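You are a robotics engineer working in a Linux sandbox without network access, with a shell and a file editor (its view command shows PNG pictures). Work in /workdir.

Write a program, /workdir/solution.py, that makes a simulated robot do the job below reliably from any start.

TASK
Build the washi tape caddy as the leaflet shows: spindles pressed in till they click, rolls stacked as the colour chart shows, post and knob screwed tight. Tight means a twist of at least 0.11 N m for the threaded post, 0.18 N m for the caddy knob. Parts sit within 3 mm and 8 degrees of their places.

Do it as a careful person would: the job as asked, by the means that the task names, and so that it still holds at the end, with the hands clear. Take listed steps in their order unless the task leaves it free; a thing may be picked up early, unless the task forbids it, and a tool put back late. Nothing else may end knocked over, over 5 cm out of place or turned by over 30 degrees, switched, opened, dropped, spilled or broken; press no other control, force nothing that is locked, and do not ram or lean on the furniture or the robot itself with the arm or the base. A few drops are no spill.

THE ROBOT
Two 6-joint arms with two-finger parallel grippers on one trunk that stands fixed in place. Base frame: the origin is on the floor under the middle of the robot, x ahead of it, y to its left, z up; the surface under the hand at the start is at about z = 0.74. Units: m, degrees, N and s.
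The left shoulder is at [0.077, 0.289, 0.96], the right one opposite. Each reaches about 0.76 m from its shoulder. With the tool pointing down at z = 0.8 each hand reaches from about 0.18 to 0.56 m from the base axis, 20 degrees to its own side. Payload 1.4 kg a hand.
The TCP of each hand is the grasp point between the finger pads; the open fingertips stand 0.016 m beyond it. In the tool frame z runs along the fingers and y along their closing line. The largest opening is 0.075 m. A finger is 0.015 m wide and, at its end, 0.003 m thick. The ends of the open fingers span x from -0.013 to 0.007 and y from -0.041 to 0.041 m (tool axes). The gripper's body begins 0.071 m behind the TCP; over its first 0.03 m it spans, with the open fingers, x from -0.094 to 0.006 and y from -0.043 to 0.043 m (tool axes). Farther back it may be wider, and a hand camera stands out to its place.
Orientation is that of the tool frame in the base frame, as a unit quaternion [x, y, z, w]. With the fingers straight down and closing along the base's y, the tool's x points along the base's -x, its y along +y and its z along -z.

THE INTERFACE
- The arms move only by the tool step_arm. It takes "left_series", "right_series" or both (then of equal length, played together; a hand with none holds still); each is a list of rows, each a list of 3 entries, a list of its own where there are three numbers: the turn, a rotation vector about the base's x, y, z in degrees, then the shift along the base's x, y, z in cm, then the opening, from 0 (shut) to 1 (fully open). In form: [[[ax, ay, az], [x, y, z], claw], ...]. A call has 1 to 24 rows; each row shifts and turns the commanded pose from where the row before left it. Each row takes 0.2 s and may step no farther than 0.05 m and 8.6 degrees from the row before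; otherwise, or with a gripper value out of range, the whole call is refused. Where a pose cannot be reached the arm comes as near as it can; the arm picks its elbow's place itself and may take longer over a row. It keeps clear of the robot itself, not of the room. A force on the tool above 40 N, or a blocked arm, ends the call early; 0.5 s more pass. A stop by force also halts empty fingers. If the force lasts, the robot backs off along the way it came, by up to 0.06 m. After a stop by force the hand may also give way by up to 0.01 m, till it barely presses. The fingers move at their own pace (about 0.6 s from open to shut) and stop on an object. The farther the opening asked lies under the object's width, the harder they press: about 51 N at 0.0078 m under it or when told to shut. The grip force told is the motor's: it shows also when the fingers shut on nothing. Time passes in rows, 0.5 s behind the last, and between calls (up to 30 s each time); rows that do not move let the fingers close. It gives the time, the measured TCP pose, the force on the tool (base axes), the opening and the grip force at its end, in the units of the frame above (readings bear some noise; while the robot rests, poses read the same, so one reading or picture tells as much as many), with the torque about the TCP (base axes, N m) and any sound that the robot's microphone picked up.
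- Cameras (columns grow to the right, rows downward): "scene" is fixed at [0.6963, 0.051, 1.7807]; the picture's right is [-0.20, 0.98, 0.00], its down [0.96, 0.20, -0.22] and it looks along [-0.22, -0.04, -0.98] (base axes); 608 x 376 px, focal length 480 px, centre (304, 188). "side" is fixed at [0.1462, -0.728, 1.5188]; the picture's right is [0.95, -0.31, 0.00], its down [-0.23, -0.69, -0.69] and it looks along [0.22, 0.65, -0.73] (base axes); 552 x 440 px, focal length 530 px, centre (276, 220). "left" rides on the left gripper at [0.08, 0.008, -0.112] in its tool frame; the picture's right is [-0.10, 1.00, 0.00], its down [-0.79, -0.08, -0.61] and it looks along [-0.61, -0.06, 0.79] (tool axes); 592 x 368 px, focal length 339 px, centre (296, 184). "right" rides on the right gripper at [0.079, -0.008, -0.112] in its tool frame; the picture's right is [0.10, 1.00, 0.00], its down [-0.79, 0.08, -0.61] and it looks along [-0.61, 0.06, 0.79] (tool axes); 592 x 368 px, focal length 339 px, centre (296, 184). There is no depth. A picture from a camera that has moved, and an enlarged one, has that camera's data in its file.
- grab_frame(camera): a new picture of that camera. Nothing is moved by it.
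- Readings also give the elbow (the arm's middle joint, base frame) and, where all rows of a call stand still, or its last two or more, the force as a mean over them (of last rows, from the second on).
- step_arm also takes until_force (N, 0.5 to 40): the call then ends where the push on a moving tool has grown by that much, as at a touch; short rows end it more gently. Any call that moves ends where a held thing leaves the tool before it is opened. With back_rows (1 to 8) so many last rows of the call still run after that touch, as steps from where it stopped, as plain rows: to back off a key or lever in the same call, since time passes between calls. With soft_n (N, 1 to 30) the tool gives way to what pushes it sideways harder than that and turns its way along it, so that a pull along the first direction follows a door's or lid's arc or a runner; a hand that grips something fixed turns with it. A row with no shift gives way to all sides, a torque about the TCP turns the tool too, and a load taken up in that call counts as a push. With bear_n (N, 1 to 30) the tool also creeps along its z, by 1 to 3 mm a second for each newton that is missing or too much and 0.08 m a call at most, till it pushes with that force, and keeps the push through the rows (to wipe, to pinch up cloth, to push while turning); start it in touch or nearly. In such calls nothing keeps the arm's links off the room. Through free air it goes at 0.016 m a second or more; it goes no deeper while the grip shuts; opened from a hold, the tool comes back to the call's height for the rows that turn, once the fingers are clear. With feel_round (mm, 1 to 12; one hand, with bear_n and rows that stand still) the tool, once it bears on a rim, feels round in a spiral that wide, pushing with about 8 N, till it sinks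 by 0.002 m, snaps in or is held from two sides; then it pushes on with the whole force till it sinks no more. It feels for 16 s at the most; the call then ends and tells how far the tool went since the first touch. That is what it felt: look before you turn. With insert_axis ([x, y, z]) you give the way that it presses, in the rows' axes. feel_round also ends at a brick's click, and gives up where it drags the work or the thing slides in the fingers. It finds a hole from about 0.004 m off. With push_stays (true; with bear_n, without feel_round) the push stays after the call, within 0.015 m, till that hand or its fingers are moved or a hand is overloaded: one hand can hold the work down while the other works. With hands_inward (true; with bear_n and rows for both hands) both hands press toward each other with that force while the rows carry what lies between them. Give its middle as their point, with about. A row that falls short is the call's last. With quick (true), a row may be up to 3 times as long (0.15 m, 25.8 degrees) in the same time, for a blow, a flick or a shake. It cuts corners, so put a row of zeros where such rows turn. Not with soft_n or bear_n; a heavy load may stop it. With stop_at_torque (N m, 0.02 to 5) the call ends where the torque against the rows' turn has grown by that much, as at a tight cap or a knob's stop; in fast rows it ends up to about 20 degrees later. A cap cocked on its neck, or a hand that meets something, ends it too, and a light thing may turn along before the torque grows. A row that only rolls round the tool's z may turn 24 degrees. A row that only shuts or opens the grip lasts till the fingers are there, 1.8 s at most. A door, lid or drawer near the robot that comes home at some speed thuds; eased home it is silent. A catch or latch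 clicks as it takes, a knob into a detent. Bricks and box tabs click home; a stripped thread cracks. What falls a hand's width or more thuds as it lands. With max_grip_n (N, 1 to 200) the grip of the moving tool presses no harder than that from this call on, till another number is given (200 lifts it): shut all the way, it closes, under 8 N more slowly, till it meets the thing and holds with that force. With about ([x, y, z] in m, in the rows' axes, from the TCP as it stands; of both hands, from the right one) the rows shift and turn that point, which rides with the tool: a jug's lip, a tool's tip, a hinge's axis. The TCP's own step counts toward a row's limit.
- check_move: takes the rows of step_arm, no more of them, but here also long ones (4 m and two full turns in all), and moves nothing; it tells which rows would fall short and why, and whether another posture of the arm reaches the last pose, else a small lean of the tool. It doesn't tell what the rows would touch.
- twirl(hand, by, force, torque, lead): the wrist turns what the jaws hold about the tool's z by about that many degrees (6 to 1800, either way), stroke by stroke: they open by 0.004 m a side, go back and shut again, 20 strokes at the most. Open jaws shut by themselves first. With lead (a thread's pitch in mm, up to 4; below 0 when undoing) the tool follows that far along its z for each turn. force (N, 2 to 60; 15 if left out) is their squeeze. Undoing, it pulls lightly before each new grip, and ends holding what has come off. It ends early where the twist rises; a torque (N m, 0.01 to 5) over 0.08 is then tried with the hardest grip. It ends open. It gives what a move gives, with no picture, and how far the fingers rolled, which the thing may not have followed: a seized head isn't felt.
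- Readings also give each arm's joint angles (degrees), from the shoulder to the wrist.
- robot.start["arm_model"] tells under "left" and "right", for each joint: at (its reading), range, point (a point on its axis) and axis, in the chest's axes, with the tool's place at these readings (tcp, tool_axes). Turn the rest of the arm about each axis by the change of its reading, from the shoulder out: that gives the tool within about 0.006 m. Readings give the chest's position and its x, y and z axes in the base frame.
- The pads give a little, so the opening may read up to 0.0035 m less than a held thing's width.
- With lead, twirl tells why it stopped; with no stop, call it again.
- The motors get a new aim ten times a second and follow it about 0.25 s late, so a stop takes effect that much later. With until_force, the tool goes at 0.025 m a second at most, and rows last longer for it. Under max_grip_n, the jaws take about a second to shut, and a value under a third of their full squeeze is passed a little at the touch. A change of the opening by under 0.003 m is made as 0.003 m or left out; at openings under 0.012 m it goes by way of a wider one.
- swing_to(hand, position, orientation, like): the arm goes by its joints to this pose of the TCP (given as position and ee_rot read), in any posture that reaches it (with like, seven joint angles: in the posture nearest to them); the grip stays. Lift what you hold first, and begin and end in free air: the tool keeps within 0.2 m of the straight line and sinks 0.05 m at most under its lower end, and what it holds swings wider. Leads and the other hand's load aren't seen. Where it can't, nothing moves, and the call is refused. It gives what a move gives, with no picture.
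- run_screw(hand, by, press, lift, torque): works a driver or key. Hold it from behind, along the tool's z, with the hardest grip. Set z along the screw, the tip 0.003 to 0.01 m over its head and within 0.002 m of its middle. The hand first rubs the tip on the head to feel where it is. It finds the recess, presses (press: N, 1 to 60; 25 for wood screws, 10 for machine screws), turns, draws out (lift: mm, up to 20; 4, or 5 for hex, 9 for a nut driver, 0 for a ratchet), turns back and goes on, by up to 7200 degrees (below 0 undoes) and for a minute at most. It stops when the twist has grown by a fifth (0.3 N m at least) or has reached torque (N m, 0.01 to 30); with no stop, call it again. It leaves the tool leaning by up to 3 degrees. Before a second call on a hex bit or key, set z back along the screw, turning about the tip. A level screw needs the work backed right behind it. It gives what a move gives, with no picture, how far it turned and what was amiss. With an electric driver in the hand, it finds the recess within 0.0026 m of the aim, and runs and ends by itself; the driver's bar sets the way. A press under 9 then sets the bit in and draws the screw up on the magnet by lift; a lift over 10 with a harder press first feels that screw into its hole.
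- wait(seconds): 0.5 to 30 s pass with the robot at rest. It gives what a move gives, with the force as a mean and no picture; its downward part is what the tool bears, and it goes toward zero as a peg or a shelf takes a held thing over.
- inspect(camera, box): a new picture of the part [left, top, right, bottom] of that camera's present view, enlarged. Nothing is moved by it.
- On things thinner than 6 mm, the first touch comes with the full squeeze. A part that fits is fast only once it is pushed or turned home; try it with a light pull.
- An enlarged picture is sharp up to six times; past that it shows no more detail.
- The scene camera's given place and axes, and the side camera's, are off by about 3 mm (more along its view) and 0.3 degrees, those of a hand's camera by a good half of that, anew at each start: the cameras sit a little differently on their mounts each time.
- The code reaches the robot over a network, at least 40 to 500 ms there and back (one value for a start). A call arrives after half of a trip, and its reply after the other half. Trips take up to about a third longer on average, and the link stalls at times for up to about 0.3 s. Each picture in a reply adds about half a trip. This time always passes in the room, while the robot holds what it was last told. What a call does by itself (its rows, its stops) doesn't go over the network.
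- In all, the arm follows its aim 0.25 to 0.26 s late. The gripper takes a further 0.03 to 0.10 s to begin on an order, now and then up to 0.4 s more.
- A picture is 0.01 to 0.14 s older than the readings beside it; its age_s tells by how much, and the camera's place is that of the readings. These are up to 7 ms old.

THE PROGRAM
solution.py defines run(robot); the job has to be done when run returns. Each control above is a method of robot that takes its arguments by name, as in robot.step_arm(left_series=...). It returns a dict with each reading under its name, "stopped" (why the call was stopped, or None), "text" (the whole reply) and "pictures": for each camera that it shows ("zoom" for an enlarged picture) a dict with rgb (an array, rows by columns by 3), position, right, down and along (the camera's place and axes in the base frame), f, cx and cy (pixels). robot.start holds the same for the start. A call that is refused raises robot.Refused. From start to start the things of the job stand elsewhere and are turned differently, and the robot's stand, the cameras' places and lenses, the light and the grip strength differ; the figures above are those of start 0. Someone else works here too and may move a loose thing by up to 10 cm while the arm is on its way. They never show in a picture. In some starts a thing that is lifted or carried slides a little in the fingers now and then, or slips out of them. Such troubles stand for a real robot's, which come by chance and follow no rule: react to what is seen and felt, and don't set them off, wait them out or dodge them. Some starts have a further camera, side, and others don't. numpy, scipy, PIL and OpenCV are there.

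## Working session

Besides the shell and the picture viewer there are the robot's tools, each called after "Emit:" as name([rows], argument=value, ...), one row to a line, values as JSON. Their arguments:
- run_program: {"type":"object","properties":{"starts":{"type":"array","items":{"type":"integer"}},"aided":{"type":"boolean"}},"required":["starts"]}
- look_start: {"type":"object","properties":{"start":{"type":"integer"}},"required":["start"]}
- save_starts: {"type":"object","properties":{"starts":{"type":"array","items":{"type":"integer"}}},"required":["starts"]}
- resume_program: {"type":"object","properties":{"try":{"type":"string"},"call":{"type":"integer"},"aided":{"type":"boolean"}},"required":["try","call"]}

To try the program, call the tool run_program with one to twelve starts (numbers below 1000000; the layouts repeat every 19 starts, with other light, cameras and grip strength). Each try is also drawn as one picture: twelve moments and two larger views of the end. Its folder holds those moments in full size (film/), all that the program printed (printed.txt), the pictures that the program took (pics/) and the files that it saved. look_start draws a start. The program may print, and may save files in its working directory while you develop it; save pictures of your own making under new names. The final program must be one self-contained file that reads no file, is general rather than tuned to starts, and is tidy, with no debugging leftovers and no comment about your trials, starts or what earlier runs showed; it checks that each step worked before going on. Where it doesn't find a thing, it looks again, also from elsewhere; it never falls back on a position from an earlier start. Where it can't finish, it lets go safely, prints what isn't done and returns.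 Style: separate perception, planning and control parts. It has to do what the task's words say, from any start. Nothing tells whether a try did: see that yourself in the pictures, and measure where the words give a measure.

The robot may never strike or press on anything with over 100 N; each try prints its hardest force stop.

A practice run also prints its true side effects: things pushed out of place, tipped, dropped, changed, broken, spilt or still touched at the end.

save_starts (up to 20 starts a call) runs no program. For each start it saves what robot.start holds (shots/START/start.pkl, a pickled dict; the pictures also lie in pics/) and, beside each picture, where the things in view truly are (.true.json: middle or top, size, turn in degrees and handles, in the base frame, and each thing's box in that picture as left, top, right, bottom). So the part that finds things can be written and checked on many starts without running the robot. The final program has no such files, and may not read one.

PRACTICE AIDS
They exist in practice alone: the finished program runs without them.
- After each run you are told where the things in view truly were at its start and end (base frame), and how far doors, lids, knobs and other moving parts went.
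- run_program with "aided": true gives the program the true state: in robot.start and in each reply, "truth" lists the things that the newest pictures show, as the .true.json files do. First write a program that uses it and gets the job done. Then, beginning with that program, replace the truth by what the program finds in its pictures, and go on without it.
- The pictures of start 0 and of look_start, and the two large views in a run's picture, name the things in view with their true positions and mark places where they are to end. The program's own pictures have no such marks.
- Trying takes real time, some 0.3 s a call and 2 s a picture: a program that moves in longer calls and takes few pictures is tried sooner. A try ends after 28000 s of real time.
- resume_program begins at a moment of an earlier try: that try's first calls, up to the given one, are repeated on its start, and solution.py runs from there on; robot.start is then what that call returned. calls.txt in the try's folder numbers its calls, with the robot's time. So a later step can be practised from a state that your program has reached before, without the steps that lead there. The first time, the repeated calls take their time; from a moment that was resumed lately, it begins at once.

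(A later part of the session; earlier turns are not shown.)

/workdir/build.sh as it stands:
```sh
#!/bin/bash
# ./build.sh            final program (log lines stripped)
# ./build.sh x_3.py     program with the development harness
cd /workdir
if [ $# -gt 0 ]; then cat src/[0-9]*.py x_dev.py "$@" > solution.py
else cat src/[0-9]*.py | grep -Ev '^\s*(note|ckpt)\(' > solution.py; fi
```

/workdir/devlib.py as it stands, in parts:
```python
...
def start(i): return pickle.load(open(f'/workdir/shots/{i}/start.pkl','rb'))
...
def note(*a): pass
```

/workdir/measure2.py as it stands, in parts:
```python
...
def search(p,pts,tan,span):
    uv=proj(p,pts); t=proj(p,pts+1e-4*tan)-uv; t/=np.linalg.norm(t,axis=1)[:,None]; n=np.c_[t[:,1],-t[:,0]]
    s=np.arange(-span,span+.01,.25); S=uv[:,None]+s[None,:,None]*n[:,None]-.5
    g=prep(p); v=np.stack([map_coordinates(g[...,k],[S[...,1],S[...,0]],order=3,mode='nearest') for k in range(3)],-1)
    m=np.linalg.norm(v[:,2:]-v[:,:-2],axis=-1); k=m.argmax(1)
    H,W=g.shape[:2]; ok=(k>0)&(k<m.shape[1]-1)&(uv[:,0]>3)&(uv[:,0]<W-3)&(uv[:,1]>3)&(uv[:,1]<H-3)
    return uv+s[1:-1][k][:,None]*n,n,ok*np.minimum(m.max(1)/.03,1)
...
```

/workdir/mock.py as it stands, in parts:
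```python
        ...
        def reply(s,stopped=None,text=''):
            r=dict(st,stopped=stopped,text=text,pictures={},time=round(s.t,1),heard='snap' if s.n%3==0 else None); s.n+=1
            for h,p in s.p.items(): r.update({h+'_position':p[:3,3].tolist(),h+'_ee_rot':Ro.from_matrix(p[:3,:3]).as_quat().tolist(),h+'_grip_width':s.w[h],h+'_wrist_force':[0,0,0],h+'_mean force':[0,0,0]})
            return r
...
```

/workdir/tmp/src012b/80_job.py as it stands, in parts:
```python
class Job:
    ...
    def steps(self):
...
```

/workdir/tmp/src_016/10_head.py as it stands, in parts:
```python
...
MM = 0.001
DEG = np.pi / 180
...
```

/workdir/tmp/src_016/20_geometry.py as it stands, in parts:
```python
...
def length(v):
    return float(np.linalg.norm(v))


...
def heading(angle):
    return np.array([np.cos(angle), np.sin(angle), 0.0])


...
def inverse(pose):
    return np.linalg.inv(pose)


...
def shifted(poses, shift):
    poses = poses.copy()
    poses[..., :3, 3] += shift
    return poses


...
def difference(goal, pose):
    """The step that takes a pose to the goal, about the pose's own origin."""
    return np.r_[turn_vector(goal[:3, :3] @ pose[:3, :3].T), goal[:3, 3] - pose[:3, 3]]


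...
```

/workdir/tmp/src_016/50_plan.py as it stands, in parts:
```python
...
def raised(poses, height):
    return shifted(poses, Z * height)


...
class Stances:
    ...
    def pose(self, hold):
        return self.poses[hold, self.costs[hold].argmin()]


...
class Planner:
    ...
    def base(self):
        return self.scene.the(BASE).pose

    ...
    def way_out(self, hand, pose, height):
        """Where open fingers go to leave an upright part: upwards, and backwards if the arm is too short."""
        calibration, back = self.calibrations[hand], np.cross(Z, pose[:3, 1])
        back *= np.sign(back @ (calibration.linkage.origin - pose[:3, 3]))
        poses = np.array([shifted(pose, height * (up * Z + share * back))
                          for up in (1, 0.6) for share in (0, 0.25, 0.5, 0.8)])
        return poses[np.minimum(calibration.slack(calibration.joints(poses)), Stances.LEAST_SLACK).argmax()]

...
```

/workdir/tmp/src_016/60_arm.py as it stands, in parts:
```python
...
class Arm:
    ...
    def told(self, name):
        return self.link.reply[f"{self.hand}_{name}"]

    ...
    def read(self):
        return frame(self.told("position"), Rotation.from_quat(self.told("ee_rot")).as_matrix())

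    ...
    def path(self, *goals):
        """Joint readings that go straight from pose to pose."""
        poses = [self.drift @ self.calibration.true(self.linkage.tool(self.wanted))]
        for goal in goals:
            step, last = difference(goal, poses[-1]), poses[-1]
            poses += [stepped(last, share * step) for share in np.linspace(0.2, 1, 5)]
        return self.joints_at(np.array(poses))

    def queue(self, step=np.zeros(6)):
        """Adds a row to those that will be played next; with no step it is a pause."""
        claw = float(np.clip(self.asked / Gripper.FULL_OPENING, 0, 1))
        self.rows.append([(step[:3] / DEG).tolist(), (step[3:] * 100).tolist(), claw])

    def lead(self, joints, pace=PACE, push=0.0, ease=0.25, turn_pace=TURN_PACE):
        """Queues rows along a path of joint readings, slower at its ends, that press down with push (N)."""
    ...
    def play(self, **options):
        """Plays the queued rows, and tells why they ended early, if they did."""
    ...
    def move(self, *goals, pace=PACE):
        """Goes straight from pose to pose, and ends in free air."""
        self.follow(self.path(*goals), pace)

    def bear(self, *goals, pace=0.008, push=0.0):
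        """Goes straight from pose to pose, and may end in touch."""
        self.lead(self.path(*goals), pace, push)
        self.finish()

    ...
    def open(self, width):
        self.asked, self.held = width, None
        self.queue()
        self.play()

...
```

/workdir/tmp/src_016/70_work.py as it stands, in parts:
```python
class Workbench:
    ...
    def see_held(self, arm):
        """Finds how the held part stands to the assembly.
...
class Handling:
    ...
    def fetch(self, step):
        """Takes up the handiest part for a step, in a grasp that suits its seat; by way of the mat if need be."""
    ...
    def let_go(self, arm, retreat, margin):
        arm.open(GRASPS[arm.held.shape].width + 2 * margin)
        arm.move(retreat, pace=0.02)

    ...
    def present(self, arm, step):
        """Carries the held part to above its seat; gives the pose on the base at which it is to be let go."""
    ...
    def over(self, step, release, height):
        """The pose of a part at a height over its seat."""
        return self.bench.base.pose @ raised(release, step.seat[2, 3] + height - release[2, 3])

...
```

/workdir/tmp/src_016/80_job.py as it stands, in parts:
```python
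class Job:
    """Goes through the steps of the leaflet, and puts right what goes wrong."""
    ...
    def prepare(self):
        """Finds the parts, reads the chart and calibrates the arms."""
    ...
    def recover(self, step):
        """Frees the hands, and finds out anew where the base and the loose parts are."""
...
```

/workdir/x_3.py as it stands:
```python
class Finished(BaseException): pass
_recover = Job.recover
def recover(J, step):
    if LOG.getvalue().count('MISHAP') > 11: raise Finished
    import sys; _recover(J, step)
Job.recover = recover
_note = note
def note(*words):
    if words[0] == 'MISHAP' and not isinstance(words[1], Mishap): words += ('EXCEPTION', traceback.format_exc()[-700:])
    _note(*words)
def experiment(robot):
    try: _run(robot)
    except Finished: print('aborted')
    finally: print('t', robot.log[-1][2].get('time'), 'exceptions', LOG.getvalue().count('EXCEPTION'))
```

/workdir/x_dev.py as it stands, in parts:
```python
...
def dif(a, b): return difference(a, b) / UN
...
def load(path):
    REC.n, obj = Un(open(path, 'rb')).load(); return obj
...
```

```bash
cd /workdir && cat > tmp/pickstats.py <<'E'
import sys,re,glob,numpy as np
np.set_printoptions(precision=1,suppress=True,linewidth=220)
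rows={}
for f in sorted(glob.glob(f'/workdir/runs/{sys.argv[1]}_start*/notes.txt')):
    for l in open(f):
        m=re.search(r'\[(\d+)\] pick (.*) (left|right) (\S+) sup=(\S+)/(\d+) d=\[(.*?)\] sd=\[(.*?)\]',l)
        if m:
            kind=m.group(2).split()[-1]; d=np.array(m.group(7).split(),float); sd=np.array(m.group(8).split(),float)
            rows.setdefault(kind,[]).append((float(m.group(4)),float(m.group(5)),int(m.group(6)),*d,sd[5]))
            if float(m.group(5))<.7 or abs(d[5])>3.5 or float(m.group(4))>6: print(f.split('/')[-2][9:],m.group(1),m.group(2),m.group(3),m.group(4),m.group(5),m.group(6),d)
for k,v in rows.items():
    v=np.array(v); g=v[v[:,1]>.75]; print(k,len(v),'sup',np.percentile(v[:,1],[5,50])*100,'seen',np.percentile(v[:,2],[1,10,50]),'mean',g[:,3:9].mean(0),'rms',np.sqrt((g[:,3:9]**2).mean(0)),'sd z',g[:,9].mean().round(2))
E
python tmp/pickstats.py 016; python - <<'E'
import pickle,glob,numpy as np
np.set_printoptions(precision=1,suppress=True,linewidth=220)
for f in sorted(glob.glob('/workdir/runs/016_start*/record.pkl')):
    log=pickle.load(open(f,'rb')); F=[]
    for n,a,r in log:
        if n=='step_arm':
            for h in ('left','right'):
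                if h+'_series' in a and r[h+'_position'][2]>.8 and r[h+'_grip_width']>.028 and 'max_grip_n' not in a and 'stop_at_torque' not in a and len(a[h+'_series'])>4: F.append(r[h+'_wrist_force'])
    F=np.array(F); print(f.split('/')[-2],len(F),'Fz pct',np.percentile(F[:,2],[1,10,50,90,99]),'lat',np.percentile(np.hypot(F[:,0],F[:,1]),[50,99]))
E
```

```text
20 396 spindle left 2.604 0.69 162 [ 0.2 -0.1 -0.4 10.7 -6.8 -0.5]
20 531 yellow roll left 1.94 0.69 148 [ 0.1 -0.1 -0.   0.7  2.5 -1.4]
25 204 spindle left 7.472 0.93 188 [ 0.   0.  -0.6  3.3  0.2  0.2]
27 231 spindle right 2.173 0.25 162 [-0.1 -0.1 -1.3  0.3  1.6 -1.9]
27 463 spindle right 6.88 0.75 55 [ 0.1 -0.1  9.3 -8.2  5.8 -0.1]
27 465 spindle right 6.923 0.96 47 [ 0.  -0.1 -2.2 17.6 10.4  0.6]
27 467 spindle right 9.659 0.86 52 [ 0.1 -0.1  8.  -8.6  4.9  1.3]
27 469 spindle right 8.295 0.76 67 [ 0.1 -0.1  1.6 -9.9 -6.7  0.5]
27 471 spindle right 8.55 0.78 65 [ 0.1 -0.1 -0.2  0.5 -0.9  2.4]
28 218 spindle left 4.977 0.67 186 [ 1.5 -3.1 -1.3 -2.7  5.7  0.8]
28 254 black roll left 4.472 0.84 151 [ 0.1 -0.   0.   2.7 -1.9  6.4]
28 418 blue roll left 14.15 0.28 141 [-0.  -0.   0.  -2.3 -0.4  1.7]
29 146 spindle right 2.414 0.89 162 [ 0.2 -0.1 -0.4 -1.2  3.5  3.8]
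29 361 yellow roll left 2.474 0.08 151 [  0.   -0.   -0.   -3.5 -24.3   0.7]
29 433 blue roll right 1.527 0.93 151 [-1.  -0.   0.  -1.4 -0.8  3.9]
30 160 spindle left 2.134 0.64 181 [ 0.1 -0.1  0.8  8.3 -1.4 -1.9]
30 162 spindle left 2.861 0.64 182 [ 0.1 -0.1 -0.3  0.1  0.3  0.5]
30 300 spindle right 16.37 0.93 111 [-0.  -0.2 -0.6  0.8 -0.3  0.9]
32 152 spindle left 1.814 0.60 187 [-0.1 -0.  -0.   7.   4.2 -1. ]
32 154 spindle left 2.099 0.61 183 [-0.1 -0.   0.3  0.3  0.4  0.3]
32 214 spindle left 0.248 0.63 144 [ 0.5  0.5 -0.   1.  -0.7  5.1]
32 272 spindle left 0.8729 0.62 88 [-0.2  0.2  0.   2.8 -0.5  1.1]
32 328 spindle left 5.249 0.50 182 [-0.1  0.1 -0.1 -0.6  0.9 -6.3]
32 464 spindle left 5.005 0.72 59 [ 0.9 -4.4 -2.  -0.6 -3.2  8.5]
32 581 red roll left 2.252 0.18 144 [ -0.1  -0.1   0.   22.5 -10.5  -2.4]
32 693 blue roll right 19.98 0.89 89 [-0.8 -1.6 -0.  -1.1 -1.2  3. ]
33 173 spindle right 1.766 0.89 163 [ -0.1  -0.2  -0.3  -1.3 -10.4  -6.8]
33 203 spindle left 8.051 0.61 173 [-0.1  0.  -6.3  4.3 -1.9  0.2]
33 257 black roll right 2.686 0.09 128 [  0.2  -0.2   0.   -1.3 -24.3   2.5]
34 199 spindle left 1.737 0.81 154 [ 0.1 -0.   0.1 12.7  2.4 -4.8]
34 213 spindle left 1.236 0.80 139 [-0.3  0.  -0.1  0.7  3.5 -5.2]
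34 316 red roll left 2.119 0.99 103 [-0.   0.  -0.   4.1 -1.3 -5.3]
34 352 yellow roll left 1.387 0.95 150 [ 3.  -0.8  0.   0.3  4.   5.3]
34 456 green roll left 1.487 0.96 149 [-0.   0.1 -0.   3.9 -0.6 -4.6]
36 47 post right 0.587 0.69 177 [-0.1 -0.  -0.   3.5  1.8  7.8]
36 193 spindle left 6.08 0.83 154 [ 1.4 -4.1 -1.2  2.1  3.2 -0.7]
37 272 spindle right 0.676 0.65 159 [-0.1  0.2 -0.   0.6 -0.4  0.6]
37 668 plate right 1.013 0.81 142 [-0.1 -0.  -0.1  4.8  3.3 -8.8]
37 670 plate right 7.419 0.83 141 [ 0.3  0.2 -0.  -2.9 -1.1 -0.1]
37 740 plate left 1.438 0.71 263 [ 0.2 -0.1 -0.   5.1 -0.4 -9.9]
37 742 plate left 10.56 0.83 120 [ 0.1 -0.   0.1 -0.6  1.1 -0.1]
37 813 plate right 1.513 0.78 137 [-0.1  0.1 -0.2  4.7  3.1 -8.9]
37 815 plate right 8.862 0.80 127 [-0.  -0.2  0.1  0.1  1.3 -0.6]
post 13 sup [73.2 85. ] seen [131.3 144.6 171. ] mean [-0.1  0.4  0.   2.5 -0.8 -0.4] rms [0.2 0.5 0.  3.3 1.7 1. ] sd z 0.32
spindle 90 sup [61.5 83. ] seen [ 48.8  85.9 163. ] mean [ 0.2 -0.4  0.2  0.8  0.8  0. ] rms [0.6 1.1 2.  5.4 4.3 1.6] sd z 0.4
roll 142 sup [77.1 93. ] seen [103.  133.3 150. ] mean [ 0.  -0.1  0.   0.5  0.1 -0.3] rms [0.8 0.6 0.  2.2 2.4 1.6] sd z 0.24
plate 16 sup [76.2 84.5] seen [110.5 119.5 123.5] mean [-0.2 -0.4 -0.   1.9 -0.8 -1.9] rms [0.3 0.5 0.2 2.8 2.3 3.4] sd z 0.34
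knob 8 sup [72. 77.] seen [100.2 102.1 122.5] mean [-0.3 -0.5  0.   1.3 -1.9 -0.5] rms [0.4 0.5 0.  2.  2.2 0.8] sd z 0.2
016_start20 144 Fz pct [-2.2 -1.3  0.3  1.8  8.3] lat [ 2.9 10.4]
016_start22 135 Fz pct [-2.1 -1.1  0.1  1.8  5.3] lat [ 3.7 11.1]
016_start25 136 Fz pct [-2.3 -1.2  0.1  1.6  3.7] lat [ 3.6 11.2]
016_start27 124 Fz pct [-3.3 -2.   0.4  1.8  2.8] lat [ 3.5 10.1]
016_start28 98 Fz pct [-2.6 -1.6  0.5  1.7  2.1] lat [ 2.4 12.4]
016_start29 136 Fz pct [-2.4 -1.5  0.2  1.5  3.1] lat [ 3.  10.2]
016_start30 144 Fz pct [-2.6 -1.3  0.4  1.7  3.2] lat [ 3.4 11.7]
016_start32 213 Fz pct [-2.8 -1.4  0.1  1.7  2.8] lat [ 2.9 10. ]
016_start33 167 Fz pct [-2.8 -1.4  0.6  6.9 12.6] lat [ 3.1 11.5]
016_start34 137 Fz pct [-1.5 -1.   0.3  1.4  5.5] lat [3.  7.5]
016_start36 141 Fz pct [-2.8 -1.4  0.2  1.7  4.4] lat [ 3.1 12.3]
016_start37 212 Fz pct [-2.9 -1.4  0.8  6.  12. ] lat [ 2.2 11.6]
```

```bash
cd /workdir && cat > x_5.py <<'E'
def experiment(robot):
    J = Job(robot); J.prepare(); B, H = J.bench, J.hands
    rng = np.random.default_rng(int(abs(robot.start['left_position'][0]) * 1e5))
    methods = itertools.cycle(rng.permutation(['dither2', 'feel', 'dither4', 'feel', 'deep', 'dither3p']).tolist())
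    t0 = B.link.reply['time']
    for step in (J.steps[2], J.steps[3], J.steps[1]):
        if B.link.reply['time'] > t0 + 330: break
        J.steps = [step]
        try:
            arm = H.fetch(step); release = H.present(arm, step); part = arm.held
            B.link.clicked = False; last = ''
            while B.link.reply['time'] < t0 + 380 and not B.link.clicked:
                aside = rng.uniform(1.0, 2.2) * MM * heading(rng.uniform(0, 7))
                above, below = (shifted(H.over(step, release, 10 * MM + rise), aside) @ inverse(arm.grip) for rise in (3.5 * MM, -5.5 * MM))
                miss = difference(H.over(step, release, 13.5 * MM), part.pose)
                corner = raised(arm.pose, miss[5]) if miss[5] > 0 else raised(above, -miss[5])
                if length(miss[3:]) > 12 * MM or length(miss[3:5]) > 5 * MM or miss[5] > 6.5 * MM or last == 'feel':
                    arm.move(corner, above, pace=0.012); B.see_held(arm); last = ''; continue
                arm.lead(arm.path(corner, above), 0.01); arm.queue(); arm.bear(below, pace=0.003); B.see_held(arm)
                e0 = difference(part.pose, H.over(step, release, 10 * MM)); f0 = arm.told('wrist_force'); b0 = B.base.pose.copy()
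                if e0[5] < -2.5 * MM:
                    note('TRIAL direct', e0[3:] / MM); continue
                last = next(methods); t = B.link.reply['time']; text = ''
                if last == 'feel':
                    down = arm.read[:3, :3] @ arm.pose[:3, :3].T @ -Z
                    arm.queue(); arm.queue()
                    text = arm.play(bear_n=6, feel_round=3, insert_axis=down.tolist())
                    text = (text, [l for l in B.link.reply['text'].split('\n') if not l.startswith(('time', 'left_', 'right_', 'chest', 'head'))])
                    arm.wanted = arm.aim = arm.joints
                elif last == 'deep':
                    arm.bear(below, push=5)
                else:
                    radius, push = {'dither2': (2, 0), 'dither4': (4, 0), 'dither3p': (3, 3)}[last]
                    ring = [shifted(below, radius * MM * min(k / 3, 1, (14 - k) / 2) * heading(k * 60 * DEG)) for k in range(1, 15)]
                    arm.bear(*ring, pace=0.003 * radius / 2, push=push)
                f1 = arm.told('wrist_force'); t = B.link.reply['time'] - t
                B.see_held(arm)
                e1 = difference(part.pose, H.over(step, release, 10 * MM))
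                note('TRIAL', last, e0[3:] / MM, e1[3:] / MM, dif(B.base.pose, b0)[2:5], np.array(f0), np.array(f1), t, B.link.clicked, text)
            if not B.link.clicked: break
            step.part = part; H.let_go(arm, B.planner.way_out(arm.hand, arm.pose, 45 * MM), 6 * MM); part.pose = H.over(step, release, 0); B.assembly.append(part)
        except J.troubles as trouble:
            note('MISHAP', trouble, traceback.format_exc()[-400:] if not isinstance(trouble, Mishap) else '')
            try: J.recover(step)
            except J.troubles: break
E
./build.sh x_5.py && sed -n 1,60p mock.py | head -80
```

```text
"""kinematic mock: perception is stubbed, catches exceptions and planning failures"""
from replay import *
import time,traceback
from scipy.spatial.transform import Rotation as Ro
def mock(i,extra,verbose=False):
    G=program(*extra); frame,MM=G['frame'],.001
    st=pickle.load(open(f'/workdir/shots/{i}/start.pkl','rb')); M=pickle.load(open('/workdir/tmp/maps.pkl','rb'))[i]
    class Ref(Exception): pass
    class R:
        replay=True; Refused=Ref; start=st
        def __init__(s):
            s.p={h:frame(st[h+'_position'],Ro.from_quat(st[h+'_ee_rot']).as_matrix()) for h in G['HANDS']}; s.w=dict(left=.075,right=.075); s.t=0; s.pics=0; s.n=0; s.turned=0; s.calls=0
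        def reply(s,stopped=None,text=''):
            r=dict(st,stopped=stopped,text=text,pictures={},time=round(s.t,1),heard='snap' if s.n%3==0 else None); s.n+=1
            for h,p in s.p.items(): r.update({h+'_position':p[:3,3].tolist(),h+'_ee_rot':Ro.from_matrix(p[:3,:3]).as_quat().tolist(),h+'_grip_width':s.w[h],h+'_wrist_force':[0,0,0],h+'_mean force':[0,0,0]})
            return r
        def step_arm(s,**a):
            stopped=None; n=0; s.calls+=1
            for h in G['HANDS']:
                rows=a.get(h+'_series')
                if rows is None: continue
                assert 1<=len(rows)<=24; n=len(rows)
                for t,d,c in rows:
                    assert np.linalg.norm(t)<=8.6 and np.linalg.norm(d)<=5 and 0<=c<=1,(t,d,c)
                    s.p[h]=G['stepped'](s.p[h],np.r_[np.radians(t),np.array(d)/100]); w=c*.075
                    L=G['Linkage']([.06,.3 if h=='left' else -.3,.96]); sl=L.slack(L.joints(s.p[h]))
                    if sl<-.01: print('  out of range',h,np.degrees(L.joints(s.p[h])).round(),round(float(sl),3),[f.name for f in traceback.extract_stack() if 'src' in f.filename][-6:-2],[l for l in G['LOG'].getvalue().split('\n') if 'STEP' in l][-1:])
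                    if c==0: w=G['CUR'][0]
                    if abs(w-s.w[h])>.002: s.t+=.4
                    s.w[h]=w
                    if 'stop_at_torque' in a:
                        s.turned+=abs(t[2])
                        if s.turned>1500: stopped='the torque grew'; break
            s.t+=.2*n+.8; return s.reply(stopped,'')
        def grab_frame(s,camera): s.pics+=1; p=st['pictures'][camera]; return dict(s.reply(),pictures={camera:p,'zoom':p})
        def inspect(s,camera,box):
            p=st['pictures'][camera]; assert box[0]>=0 and box[1]>=0 and box[2]<=p['rgb'].shape[1] and box[3]<=p['rgb'].shape[0],box
            return s.grab_frame(camera)
    r=R(); G['CUR']=[0]; W=G['Workbench']; H=G['Handling']
    G['fit_edges']=lambda parts,views,pivot,doubt,reach,blockers=(),start=None: G['Fit'](np.eye(4),pivot,doubt,.9,100)
    G['seek_edges']=lambda parts,views,pivot,doubt,*a: G['Fit'](np.eye(4),pivot,doubt,.9,100)
    def run(self,wanted):
        if not self.scene.parts:
            self.scene.parts=[G['Part'](G['SHAPES'][n],p,c) for n,p,c in M]
            if not self.scene.all(G['POST']): self.scene.parts.append(G['Part'](G['POST'],G['shifted'](frame(self.scene.the(G['BASE']).pose[:3,3]),[.07,-.135,-.0175])))
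    G['Search'].run=run; W.calibrate=lambda s,a:[]; W.search_closely=lambda s,w:None
    G['read_chart']=lambda *a:{'back':['black','brown','grey','white'],'left':['red','orange','yellow','pink'],'right':['purple','blue','teal','green']}
    pick=H.grasp
    def p2(s,part,T,*a): G['CUR'][0]=G['GRASPS'][part.shape].width-.001; r.turned=0; return pick(s,part,T,*a)
    H.grasp=p2; W.see_seated=lambda s,part,step,views:0. if len(views)>1 else np.inf
    route=G['Planner'].route
    def r2(s,hand,start,goal,balls,obs):
        J=route(s,hand,start,goal,balls,obs); c=s.calibrations[hand]; g=G['room'](G['placed'](c.linkage.tool(J),balls),obs)
        if g.min()<min(g[0],g[-1],.012)-.001: print('  tight route',hand,np.round([g[0],g.min(),g[-1]],4),g.argmin(),[f.name for f in traceback.extract_stack() if 'src' in f.filename][-5:],[l for l in G['LOG'].getvalue().split('\n') if 'STEP' in l][-1:],[(o.name,o.middle.round(3)) for o in obs if G['room'](G['placed'](c.linkage.tool(J[g.argmin()])[None],balls),[o])[0]<g.min()+1e-6],c.linkage.tool(J[[0,g.argmin(),-1]])[:,:3,3].round(3))
        return J
    G['Planner'].route=r2
    t=time.time(); G['run'](r); L=G['LOG'].getvalue().split('\n')
    print(i,'sim',round(r.t),'pics',r.pics,'calls',r.calls,[l for l in L if 'MISHAP' in l][:3],sum('STEP' in l for l in L),'relays',sum('set down' in l for l in L),flush=True)
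    if verbose: print('\n'.join(l[:100] for l in L if any(k in l for k in ('STEP','pick','place','stroke','set down'))))
if __name__=='__main__':
```

Emit:
run_program(starts=[20,22,25,27,28,30,34,36])

```text
start 20: the program ran to its end; ended at 495 s after 329 calls; force stops 1, the hardest at 50 N; side effects: spindle is still touched; picture: runs/017_start20/film.png
truly, at the start (base frame, m): black washi roll middle [0.415, 0.384, 0.756], turned -114.0 degrees; brown washi roll middle [0.247, -0.1, 0.747], turned 161.0 degrees; grey washi roll middle [0.429, -0.189, 0.756], turned -3.0 degrees; white washi roll middle [0.396, -0.31, 0.756], turned -56.0 degrees; red washi roll middle [0.459, 0.148, 0.756], turned -107.0 degrees; orange washi roll middle [0.38, 0.257, 0.756], turned -53.0 degrees; yellow washi roll middle [0.326, 0.321, 0.756], turned 99.0 degrees; pink washi roll middle [0.253, -0.201, 0.747], turned -5.0 degrees; purple washi roll middle [0.373, -0.104, 0.756], turned -96.0 degrees; blue washi roll middle [0.242, -0.29, 0.747], turned 40.0 degrees; teal washi roll middle [0.493, 0.264, 0.756], turned 128.0 degrees; green washi roll middle [0.313, 0.16, 0.756], turned -138.0 degrees; three-armed plate middle [0.539, -0.22, 0.761], turned -90.0 degrees; threaded post middle [0.56, -0.105, 0.79], turned 90.0 degrees; spindle middle [0.495, 0.316, 0.76], turned -87.0 degrees; spindle middle [0.315, 0.248, 0.76], turned -60.0 degrees
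truly, at the end (base frame, m): black washi roll middle [0.415, 0.383, 0.756], turned -114.0 degrees; brown washi roll middle [0.247, -0.1, 0.747], turned 161.0 degrees; grey washi roll middle [0.429, -0.19, 0.756], turned -3.0 degrees; white washi roll middle [0.396, -0.311, 0.756], turned -56.0 degrees; red washi roll middle [0.458, 0.147, 0.756], turned -107.0 degrees; orange washi roll middle [0.38, 0.256, 0.756], turned -53.0 degrees; yellow washi roll middle [0.326, 0.32, 0.756], turned 99.0 degrees; pink washi roll middle [0.253, -0.201, 0.747], turned -5.0 degrees; purple washi roll middle [0.373, -0.105, 0.756], turned -96.0 degrees; blue washi roll middle [0.242, -0.29, 0.747], turned 40.0 degrees; teal washi roll middle [0.493, 0.263, 0.756], turned 128.0 degrees; green washi roll middle [0.313, 0.159, 0.756], turned -138.0 degrees; three-armed plate middle [0.54, -0.221, 0.761], turned -90.0 degrees; threaded post middle [0.56, -0.106, 0.79], turned 90.0 degrees; spindle middle [0.475, 0.018, 0.809], turned 79.0 degrees; spindle middle [0.317, 0.245, 0.76], turned -62.0 degrees
calls 329 cpu 107

start 22: the program ran to its end; ended at 491 s after 279 calls; force stops 0; side effects: spindle is still touched; picture: runs/017_start22/film.png
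truly, at the start (base frame, m): black washi roll middle [0.411, 0.182, 0.756], turned 148.0 degrees; brown washi roll middle [0.44, 0.074, 0.756], turned 99.0 degrees; grey washi roll middle [0.306, -0.442, 0.747], turned -55.0 degrees; white washi roll middle [0.5, -0.441, 0.753], turned -166.0 degrees; red washi roll middle [0.339, 0.068, 0.753], turned 77.0 degrees; orange washi roll middle [0.338, 0.139, 0.753], turned 171.0 degrees; yellow washi roll middle [0.538, 0.225, 0.756], turned 179.0 degrees; pink washi roll middle [0.29, -0.271, 0.747], turned 89.0 degrees; purple washi roll middle [0.29, -0.169, 0.747], turned 57.0 degrees; blue washi roll middle [0.289, -0.051, 0.747], turned 59.0 degrees; teal washi roll middle [0.553, 0.088, 0.756], turned -85.0 degrees; green washi roll middle [0.291, 0.226, 0.747], turned 87.0 degrees; three-armed plate middle [0.589, -0.32, 0.761], turned -90.0 degrees; threaded post middle [0.61, -0.205, 0.79], turned 90.0 degrees; spindle middle [0.444, 0.273, 0.76], turned -6.0 degrees; spindle middle [0.501, 0.128, 0.76], turned -115.0 degrees
truly, at the end (base frame, m): black washi roll middle [0.411, 0.182, 0.756], turned 148.0 degrees; brown washi roll middle [0.44, 0.074, 0.756], turned 99.0 degrees; grey washi roll middle [0.306, -0.442, 0.747], turned -55.0 degrees; white washi roll middle [0.5, -0.442, 0.753], turned -167.0 degrees; red washi roll middle [0.338, 0.068, 0.753], turned 77.0 degrees; orange washi roll middle [0.338, 0.139, 0.753], turned 170.0 degrees; yellow washi roll middle [0.538, 0.225, 0.756], turned 179.0 degrees; pink washi roll middle [0.29, -0.271, 0.747], turned 89.0 degrees; purple washi roll middle [0.29, -0.169, 0.747], turned 57.0 degrees; blue washi roll middle [0.289, -0.051, 0.747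], turned 59.0 degrees; teal washi roll middle [0.56, 0.081, 0.756], turned -89.0 degrees; green washi roll middle [0.291, 0.226, 0.747], turned 87.0 degrees; three-armed plate middle [0.59, -0.32, 0.761], turned -90.0 degrees; threaded post middle [0.61, -0.205, 0.79], turned 90.0 degrees; spindle middle [0.457, 0.25, 0.761], turned 149.0 degrees; spindle middle [0.497, 0.128, 0.761], turned -126.0 degrees
calls 279 cpu 92

start 25: the program ran to its end; ended at 497 s after 270 calls; force stops 0; side effects: spindle is still touched; picture: runs/017_start25/film.png
truly, at the start (base frame, m): black washi roll middle [0.615, 0.277, 0.756], turned -50.0 degrees; brown washi roll middle [0.304, -0.251, 0.747], turned 29.0 degrees; grey washi roll middle [0.456, -0.218, 0.756], turned 7.0 degrees; white washi roll middle [0.498, -0.39, 0.756], turned -157.0 degrees; red washi roll middle [0.409, 0.064, 0.756], turned 9.0 degrees; orange washi roll middle [0.293, 0.05, 0.747], turned 66.0 degrees; yellow washi roll middle [0.535, 0.211, 0.756], turned 130.0 degrees; pink washi roll middle [0.356, -0.184, 0.756], turned 90.0 degrees; purple washi roll middle [0.442, -0.278, 0.756], turned 83.0 degrees; blue washi roll middle [0.388, -0.4, 0.756], turned 77.0 degrees; teal washi roll middle [0.312, 0.165, 0.747], turned 84.0 degrees; green washi roll middle [0.514, 0.042, 0.756], turned 154.0 degrees; three-armed plate middle [0.589, -0.32, 0.761], turned -90.0 degrees; threaded post middle [0.61, -0.205, 0.79], turned 90.0 degrees; spindle middle [0.502, 0.273, 0.76], turned -158.0 degrees; spindle middle [0.571, 0.111, 0.76], turned 2.0 degrees
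truly, at the end (base frame, m): black washi roll middle [0.615, 0.276, 0.756], turned -50.0 degrees; brown washi roll middle [0.304, -0.251, 0.747], turned 29.0 degrees; grey washi roll middle [0.456, -0.219, 0.756], turned 7.0 degrees; white washi roll middle [0.498, -0.391, 0.756], turned -157.0 degrees; red washi roll middle [0.409, 0.063, 0.756], turned 9.0 degrees; orange washi roll middle [0.293, 0.05, 0.747], turned 66.0 degrees; yellow washi roll middle [0.535, 0.21, 0.756], turned 130.0 degrees; pink washi roll middle [0.356, -0.185, 0.756], turned 90.0 degrees; purple washi roll middle [0.442, -0.279, 0.756], turned 82.0 degrees; blue washi roll middle [0.388, -0.401, 0.756], turned 77.0 degrees; teal washi roll middle [0.312, 0.165, 0.747], turned 84.0 degrees; green washi roll middle [0.514, 0.041, 0.756], turned 154.0 degrees; three-armed plate middle [0.59, -0.321, 0.761], turned -90.0 degrees; threaded post middle [0.61, -0.206, 0.79], turned 90.0 degrees; spindle middle [0.51, -0.023, 0.809], turned 95.0 degrees; spindle middle [0.572, 0.11, 0.761], turned 2.0 degrees
calls 270 cpu 87

start 27: the program ran to its end; ended at 500 s after 321 calls; force stops 0; side effects: spindle is still touched; picture: runs/017_start27/film.png
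truly, at the start (base frame, m): black washi roll middle [0.665, 0.294, 0.755], turned -124.0 degrees; brown washi roll middle [0.535, -0.198, 0.756], turned 149.0 degrees; grey washi roll middle [0.358, -0.277, 0.747], turned 175.0 degrees; white washi roll middle [0.484, -0.427, 0.756], turned -7.0 degrees; red washi roll middle [0.587, 0.064, 0.756], turned -165.0 degrees; orange washi roll middle [0.363, -0.036, 0.747], turned 7.0 degrees; yellow washi roll middle [0.488, 0.282, 0.756], turned -24.0 degrees; pink washi roll middle [0.362, -0.124, 0.747], turned 134.0 degrees; purple washi roll middle [0.467, -0.222, 0.756], turned -159.0 degrees; blue washi roll middle [0.386, -0.35, 0.753], turned -99.0 degrees; teal washi roll middle [0.507, 0.049, 0.756], turned 149.0 degrees; green washi roll middle [0.344, 0.042, 0.747], turned -49.0 degrees; three-armed plate middle [0.639, -0.32, 0.761], turned -90.0 degrees; threaded post middle [0.66, -0.205, 0.79], turned 90.0 degrees; spindle middle [0.547, 0.223, 0.76], turned -2.0 degrees; spindle middle [0.572, 0.16, 0.76], turned -133.0 degrees
truly, at the end (base frame, m): black washi roll middle [0.665, 0.296, 0.755], turned -123.0 degrees; brown washi roll middle [0.535, -0.197, 0.756], turned 149.0 degrees; grey washi roll middle [0.358, -0.277, 0.747], turned 175.0 degrees; white washi roll middle [0.484, -0.426, 0.756], turned -7.0 degrees; red washi roll middle [0.587, 0.065, 0.756], turned -165.0 degrees; orange washi roll middle [0.363, -0.036, 0.747], turned 7.0 degrees; yellow washi roll middle [0.488, 0.283, 0.756], turned -24.0 degrees; pink washi roll middle [0.362, -0.124, 0.747], turned 134.0 degrees; purple washi roll middle [0.467, -0.221, 0.756], turned -159.0 degrees; blue washi roll middle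 [0.386, -0.349, 0.753], turned -98.0 degrees; teal washi roll middle [0.507, 0.05, 0.756], turned 149.0 degrees; green washi roll middle [0.344, 0.042, 0.747], turned -49.0 degrees; three-armed plate middle [0.64, -0.319, 0.761], turned -90.0 degrees; threaded post middle [0.66, -0.204, 0.79], turned 90.0 degrees; spindle middle [0.557, 0.226, 0.761], turned 13.0 degrees; spindle middle [0.568, 0.153, 0.761], turned -115.0 degrees
calls 321 cpu 98

start 28: the program ran to its end; ended at 481 s after 241 calls; force stops 0; side effects: none; picture: runs/017_start28/film.png
truly, at the start (base frame, m): black washi roll middle [0.511, 0.31, 0.756], turned -40.0 degrees; brown washi roll middle [0.201, 0.092, 0.747], turned 104.0 degrees; grey washi roll middle [0.214, -0.074, 0.747], turned 79.0 degrees; white washi roll middle [0.323, -0.378, 0.756], turned -102.0 degrees; red washi roll middle [0.232, 0.308, 0.752], turned -88.0 degrees; orange washi roll middle [0.295, 0.188, 0.756], turned -35.0 degrees; yellow washi roll middle [0.431, 0.244, 0.756], turned -50.0 degrees; pink washi roll middle [0.191, -0.267, 0.747], turned 139.0 degrees; purple washi roll middle [0.336, -0.261, 0.756], turned 152.0 degrees; blue washi roll middle [0.18, -0.175, 0.747], turned -8.0 degrees; teal washi roll middle [0.327, 0.091, 0.756], turned -54.0 degrees; green washi roll middle [0.423, 0.139, 0.756], turned -163.0 degrees; three-armed plate middle [0.489, -0.27, 0.761], turned -90.0 degrees; threaded post middle [0.51, -0.155, 0.79], turned 90.0 degrees; spindle middle [0.436, 0.419, 0.752], turned 93.0 degrees; spindle middle [0.234, 0.198, 0.757], turned 142.0 degrees
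truly, at the end (base frame, m): black washi roll middle [0.511, 0.31, 0.756], turned -40.0 degrees; brown washi roll middle [0.201, 0.092, 0.747], turned 104.0 degrees; grey washi roll middle [0.214, -0.074, 0.747], turned 79.0 degrees; white washi roll middle [0.323, -0.378, 0.756], turned -101.0 degrees; red washi roll middle [0.231, 0.308, 0.752], turned -88.0 degrees; orange washi roll middle [0.295, 0.188, 0.756], turned -35.0 degrees; yellow washi roll middle [0.431, 0.244, 0.756], turned -50.0 degrees; pink washi roll middle [0.191, -0.267, 0.747], turned 139.0 degrees; purple washi roll middle [0.336, -0.261, 0.756], turned 152.0 degrees; blue washi roll middle [0.18, -0.175, 0.747], turned -8.0 degrees; teal washi roll middle [0.327, 0.091, 0.756], turned -54.0 degrees; green washi roll middle [0.422, 0.14, 0.756], turned -163.0 degrees; three-armed plate middle [0.489, -0.27, 0.761], turned -90.0 degrees; threaded post middle [0.51, -0.155, 0.79], turned 90.0 degrees; spindle middle [0.436, 0.419, 0.752], turned 93.0 degrees; spindle middle [0.232, 0.199, 0.757], turned 142.0 degrees
calls 241 cpu 89

start 30: the program ran to its end; ended at 381 s after 323 calls; force stops 0; side effects: none; picture: runs/017_start30/film.png
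truly, at the start (base frame, m): black washi roll middle [0.628, 0.263, 0.756], turned -41.0 degrees; brown washi roll middle [0.294, -0.209, 0.747], turned 160.0 degrees; grey washi roll middle [0.438, -0.184, 0.756], turned -178.0 degrees; white washi roll middle [0.518, -0.44, 0.753], turned 159.0 degrees; red washi roll middle [0.513, 0.128, 0.756], turned -14.0 degrees; orange washi roll middle [0.32, 0.066, 0.747], turned -101.0 degrees; yellow washi roll middle [0.484, 0.228, 0.756], turned 29.0 degrees; pink washi roll middle [0.401, -0.439, 0.754], turned -161.0 degrees; purple washi roll middle [0.318, -0.295, 0.747], turned 155.0 degrees; blue washi roll middle [0.391, -0.302, 0.756], turned -22.0 degrees; teal washi roll middle [0.328, 0.303, 0.747], turned 124.0 degrees; green washi roll middle [0.408, 0.056, 0.756], turned 99.0 degrees; three-armed plate middle [0.589, -0.32, 0.761], turned -90.0 degrees; threaded post middle [0.61, -0.205, 0.79], turned 90.0 degrees; spindle middle [0.543, 0.203, 0.76], turned -82.0 degrees; spindle middle [0.605, 0.026, 0.76], turned -23.0 degrees
truly, at the end (base frame, m): black washi roll middle [0.628, 0.263, 0.756], turned -41.0 degrees; brown washi roll middle [0.294, -0.209, 0.747], turned 160.0 degrees; grey washi roll middle [0.438, -0.184, 0.756], turned -178.0 degrees; white washi roll middle [0.518, -0.44, 0.753], turned 159.0 degrees; red washi roll middle [0.513, 0.128, 0.756], turned -14.0 degrees; orange washi roll middle [0.32, 0.066, 0.747], turned -101.0 degrees; yellow washi roll middle [0.484, 0.228, 0.756], turned 29.0 degrees; pink washi roll middle [0.401, -0.439, 0.754], turned -161.0 degrees; purple washi roll middle [0.318, -0.295, 0.747], turned 155.0 degrees; blue washi roll middle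 [0.391, -0.302, 0.756], turned -22.0 degrees; teal washi roll middle [0.328, 0.303, 0.747], turned 124.0 degrees; green washi roll middle [0.408, 0.056, 0.756], turned 99.0 degrees; three-armed plate middle [0.589, -0.32, 0.761], turned -90.0 degrees; threaded post middle [0.61, -0.205, 0.79], turned 90.0 degrees; spindle middle [0.202, 0.043, 0.057], turned 99.0 degrees; spindle middle [0.605, 0.017, 0.761], turned -93.0 degrees
calls 323 cpu 103

start 34: the program ran to its end; ended at 499 s after 310 calls; force stops 0; side effects: spindle is still touched; picture: runs/017_start34/film.png
truly, at the start (base frame, m): black washi roll middle [0.272, 0.456, 0.752], turned -107.0 degrees; brown washi roll middle [0.387, -0.122, 0.756], turned 46.0 degrees; grey washi roll middle [0.487, -0.271, 0.756], turned 5.0 degrees; white washi roll middle [0.384, -0.274, 0.756], turned 18.0 degrees; red washi roll middle [0.202, 0.172, 0.747], turned -19.0 degrees; orange washi roll middle [0.434, 0.277, 0.756], turned -164.0 degrees; yellow washi roll middle [0.45, 0.452, 0.753], turned 130.0 degrees; pink washi roll middle [0.207, -0.185, 0.747], turned 6.0 degrees; purple washi roll middle [0.205, -0.01, 0.747], turned 40.0 degrees; blue washi roll middle [0.271, -0.072, 0.756], turned 172.0 degrees; teal washi roll middle [0.192, 0.095, 0.747], turned 76.0 degrees; green washi roll middle [0.32, 0.296, 0.756], turned 87.0 degrees; three-armed plate middle [0.489, -0.17, 0.761], turned -90.0 degrees; threaded post middle [0.51, -0.055, 0.79], turned 90.0 degrees; spindle middle [0.51, 0.35, 0.793], turned 90.0 degrees; spindle middle [0.26, 0.271, 0.76], turned 42.0 degrees
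truly, at the end (base frame, m): black washi roll middle [0.273, 0.456, 0.752], turned -108.0 degrees; brown washi roll middle [0.387, -0.123, 0.756], turned 46.0 degrees; grey washi roll middle [0.487, -0.272, 0.756], turned 5.0 degrees; white washi roll middle [0.384, -0.275, 0.756], turned 18.0 degrees; red washi roll middle [0.202, 0.172, 0.747], turned -19.0 degrees; orange washi roll middle [0.434, 0.276, 0.756], turned -164.0 degrees; yellow washi roll middle [0.45, 0.452, 0.753], turned 130.0 degrees; pink washi roll middle [0.207, -0.185, 0.747], turned 6.0 degrees; purple washi roll middle [0.205, -0.01, 0.747], turned 40.0 degrees; blue washi roll middle [0.271, -0.073, 0.756], turned 172.0 degrees; teal washi roll middle [0.192, 0.095, 0.747], turned 76.0 degrees; green washi roll middle [0.32, 0.295, 0.756], turned 87.0 degrees; three-armed plate middle [0.489, -0.171, 0.761], turned -90.0 degrees; threaded post middle [0.51, -0.056, 0.79], turned 90.0 degrees; spindle middle [0.413, 0.103, 0.809], turned -108.0 degrees; spindle middle [0.269, 0.268, 0.761], turned -15.0 degrees
calls 310 cpu 93

start 36: the program ran to its end; ended at 478 s after 301 calls; force stops 0; side effects: spindle is still touched; picture: runs/017_start36/film.png
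truly, at the start (base frame, m): black washi roll middle [0.371, 0.251, 0.756], turned -95.0 degrees; brown washi roll middle [0.338, -0.356, 0.753], turned -62.0 degrees; grey washi roll middle [0.31, -0.121, 0.747], turned -150.0 degrees; white washi roll middle [0.489, -0.345, 0.756], turned -64.0 degrees; red washi roll middle [0.406, 0.117, 0.756], turned 65.0 degrees; orange washi roll middle [0.531, 0.113, 0.756], turned -75.0 degrees; yellow washi roll middle [0.503, 0.327, 0.756], turned 9.0 degrees; pink washi roll middle [0.395, -0.155, 0.756], turned 59.0 degrees; purple washi roll middle [0.404, -0.279, 0.756], turned 31.0 degrees; blue washi roll middle [0.313, -0.23, 0.747], turned -124.0 degrees; teal washi roll middle [0.292, 0.151, 0.747], turned 41.0 degrees; green washi roll middle [0.48, 0.207, 0.756], turned -60.0 degrees; three-armed plate middle [0.589, -0.27, 0.761], turned -90.0 degrees; threaded post middle [0.61, -0.155, 0.79], turned 90.0 degrees; spindle middle [0.617, 0.289, 0.761], turned -102.0 degrees; spindle middle [0.561, 0.21, 0.761], turned -3.0 degrees
truly, at the end (base frame, m): black washi roll middle [0.371, 0.251, 0.756], turned -95.0 degrees; brown washi roll middle [0.338, -0.356, 0.753], turned -62.0 degrees; grey washi roll middle [0.31, -0.121, 0.747], turned -150.0 degrees; white washi roll middle [0.489, -0.345, 0.756], turned -64.0 degrees; red washi roll middle [0.406, 0.117, 0.756], turned 65.0 degrees; orange washi roll middle [0.531, 0.113, 0.756], turned -75.0 degrees; yellow washi roll middle [0.503, 0.327, 0.756], turned 9.0 degrees; pink washi roll middle [0.395, -0.155, 0.756], turned 59.0 degrees; purple washi roll middle [0.404, -0.279, 0.756], turned 31.0 degrees; blue washi roll middle [0.313, -0.23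, 0.747], turned -124.0 degrees; teal washi roll middle [0.292, 0.151, 0.747], turned 41.0 degrees; green washi roll middle [0.48, 0.207, 0.756], turned -60.0 degrees; three-armed plate middle [0.59, -0.27, 0.761], turned -90.0 degrees; threaded post middle [0.61, -0.155, 0.79], turned 90.0 degrees; spindle middle [0.617, 0.289, 0.761], turned -102.0 degrees; spindle middle [0.518, 0.019, 0.799], turned 96.0 degrees
calls 301 cpu 112
```

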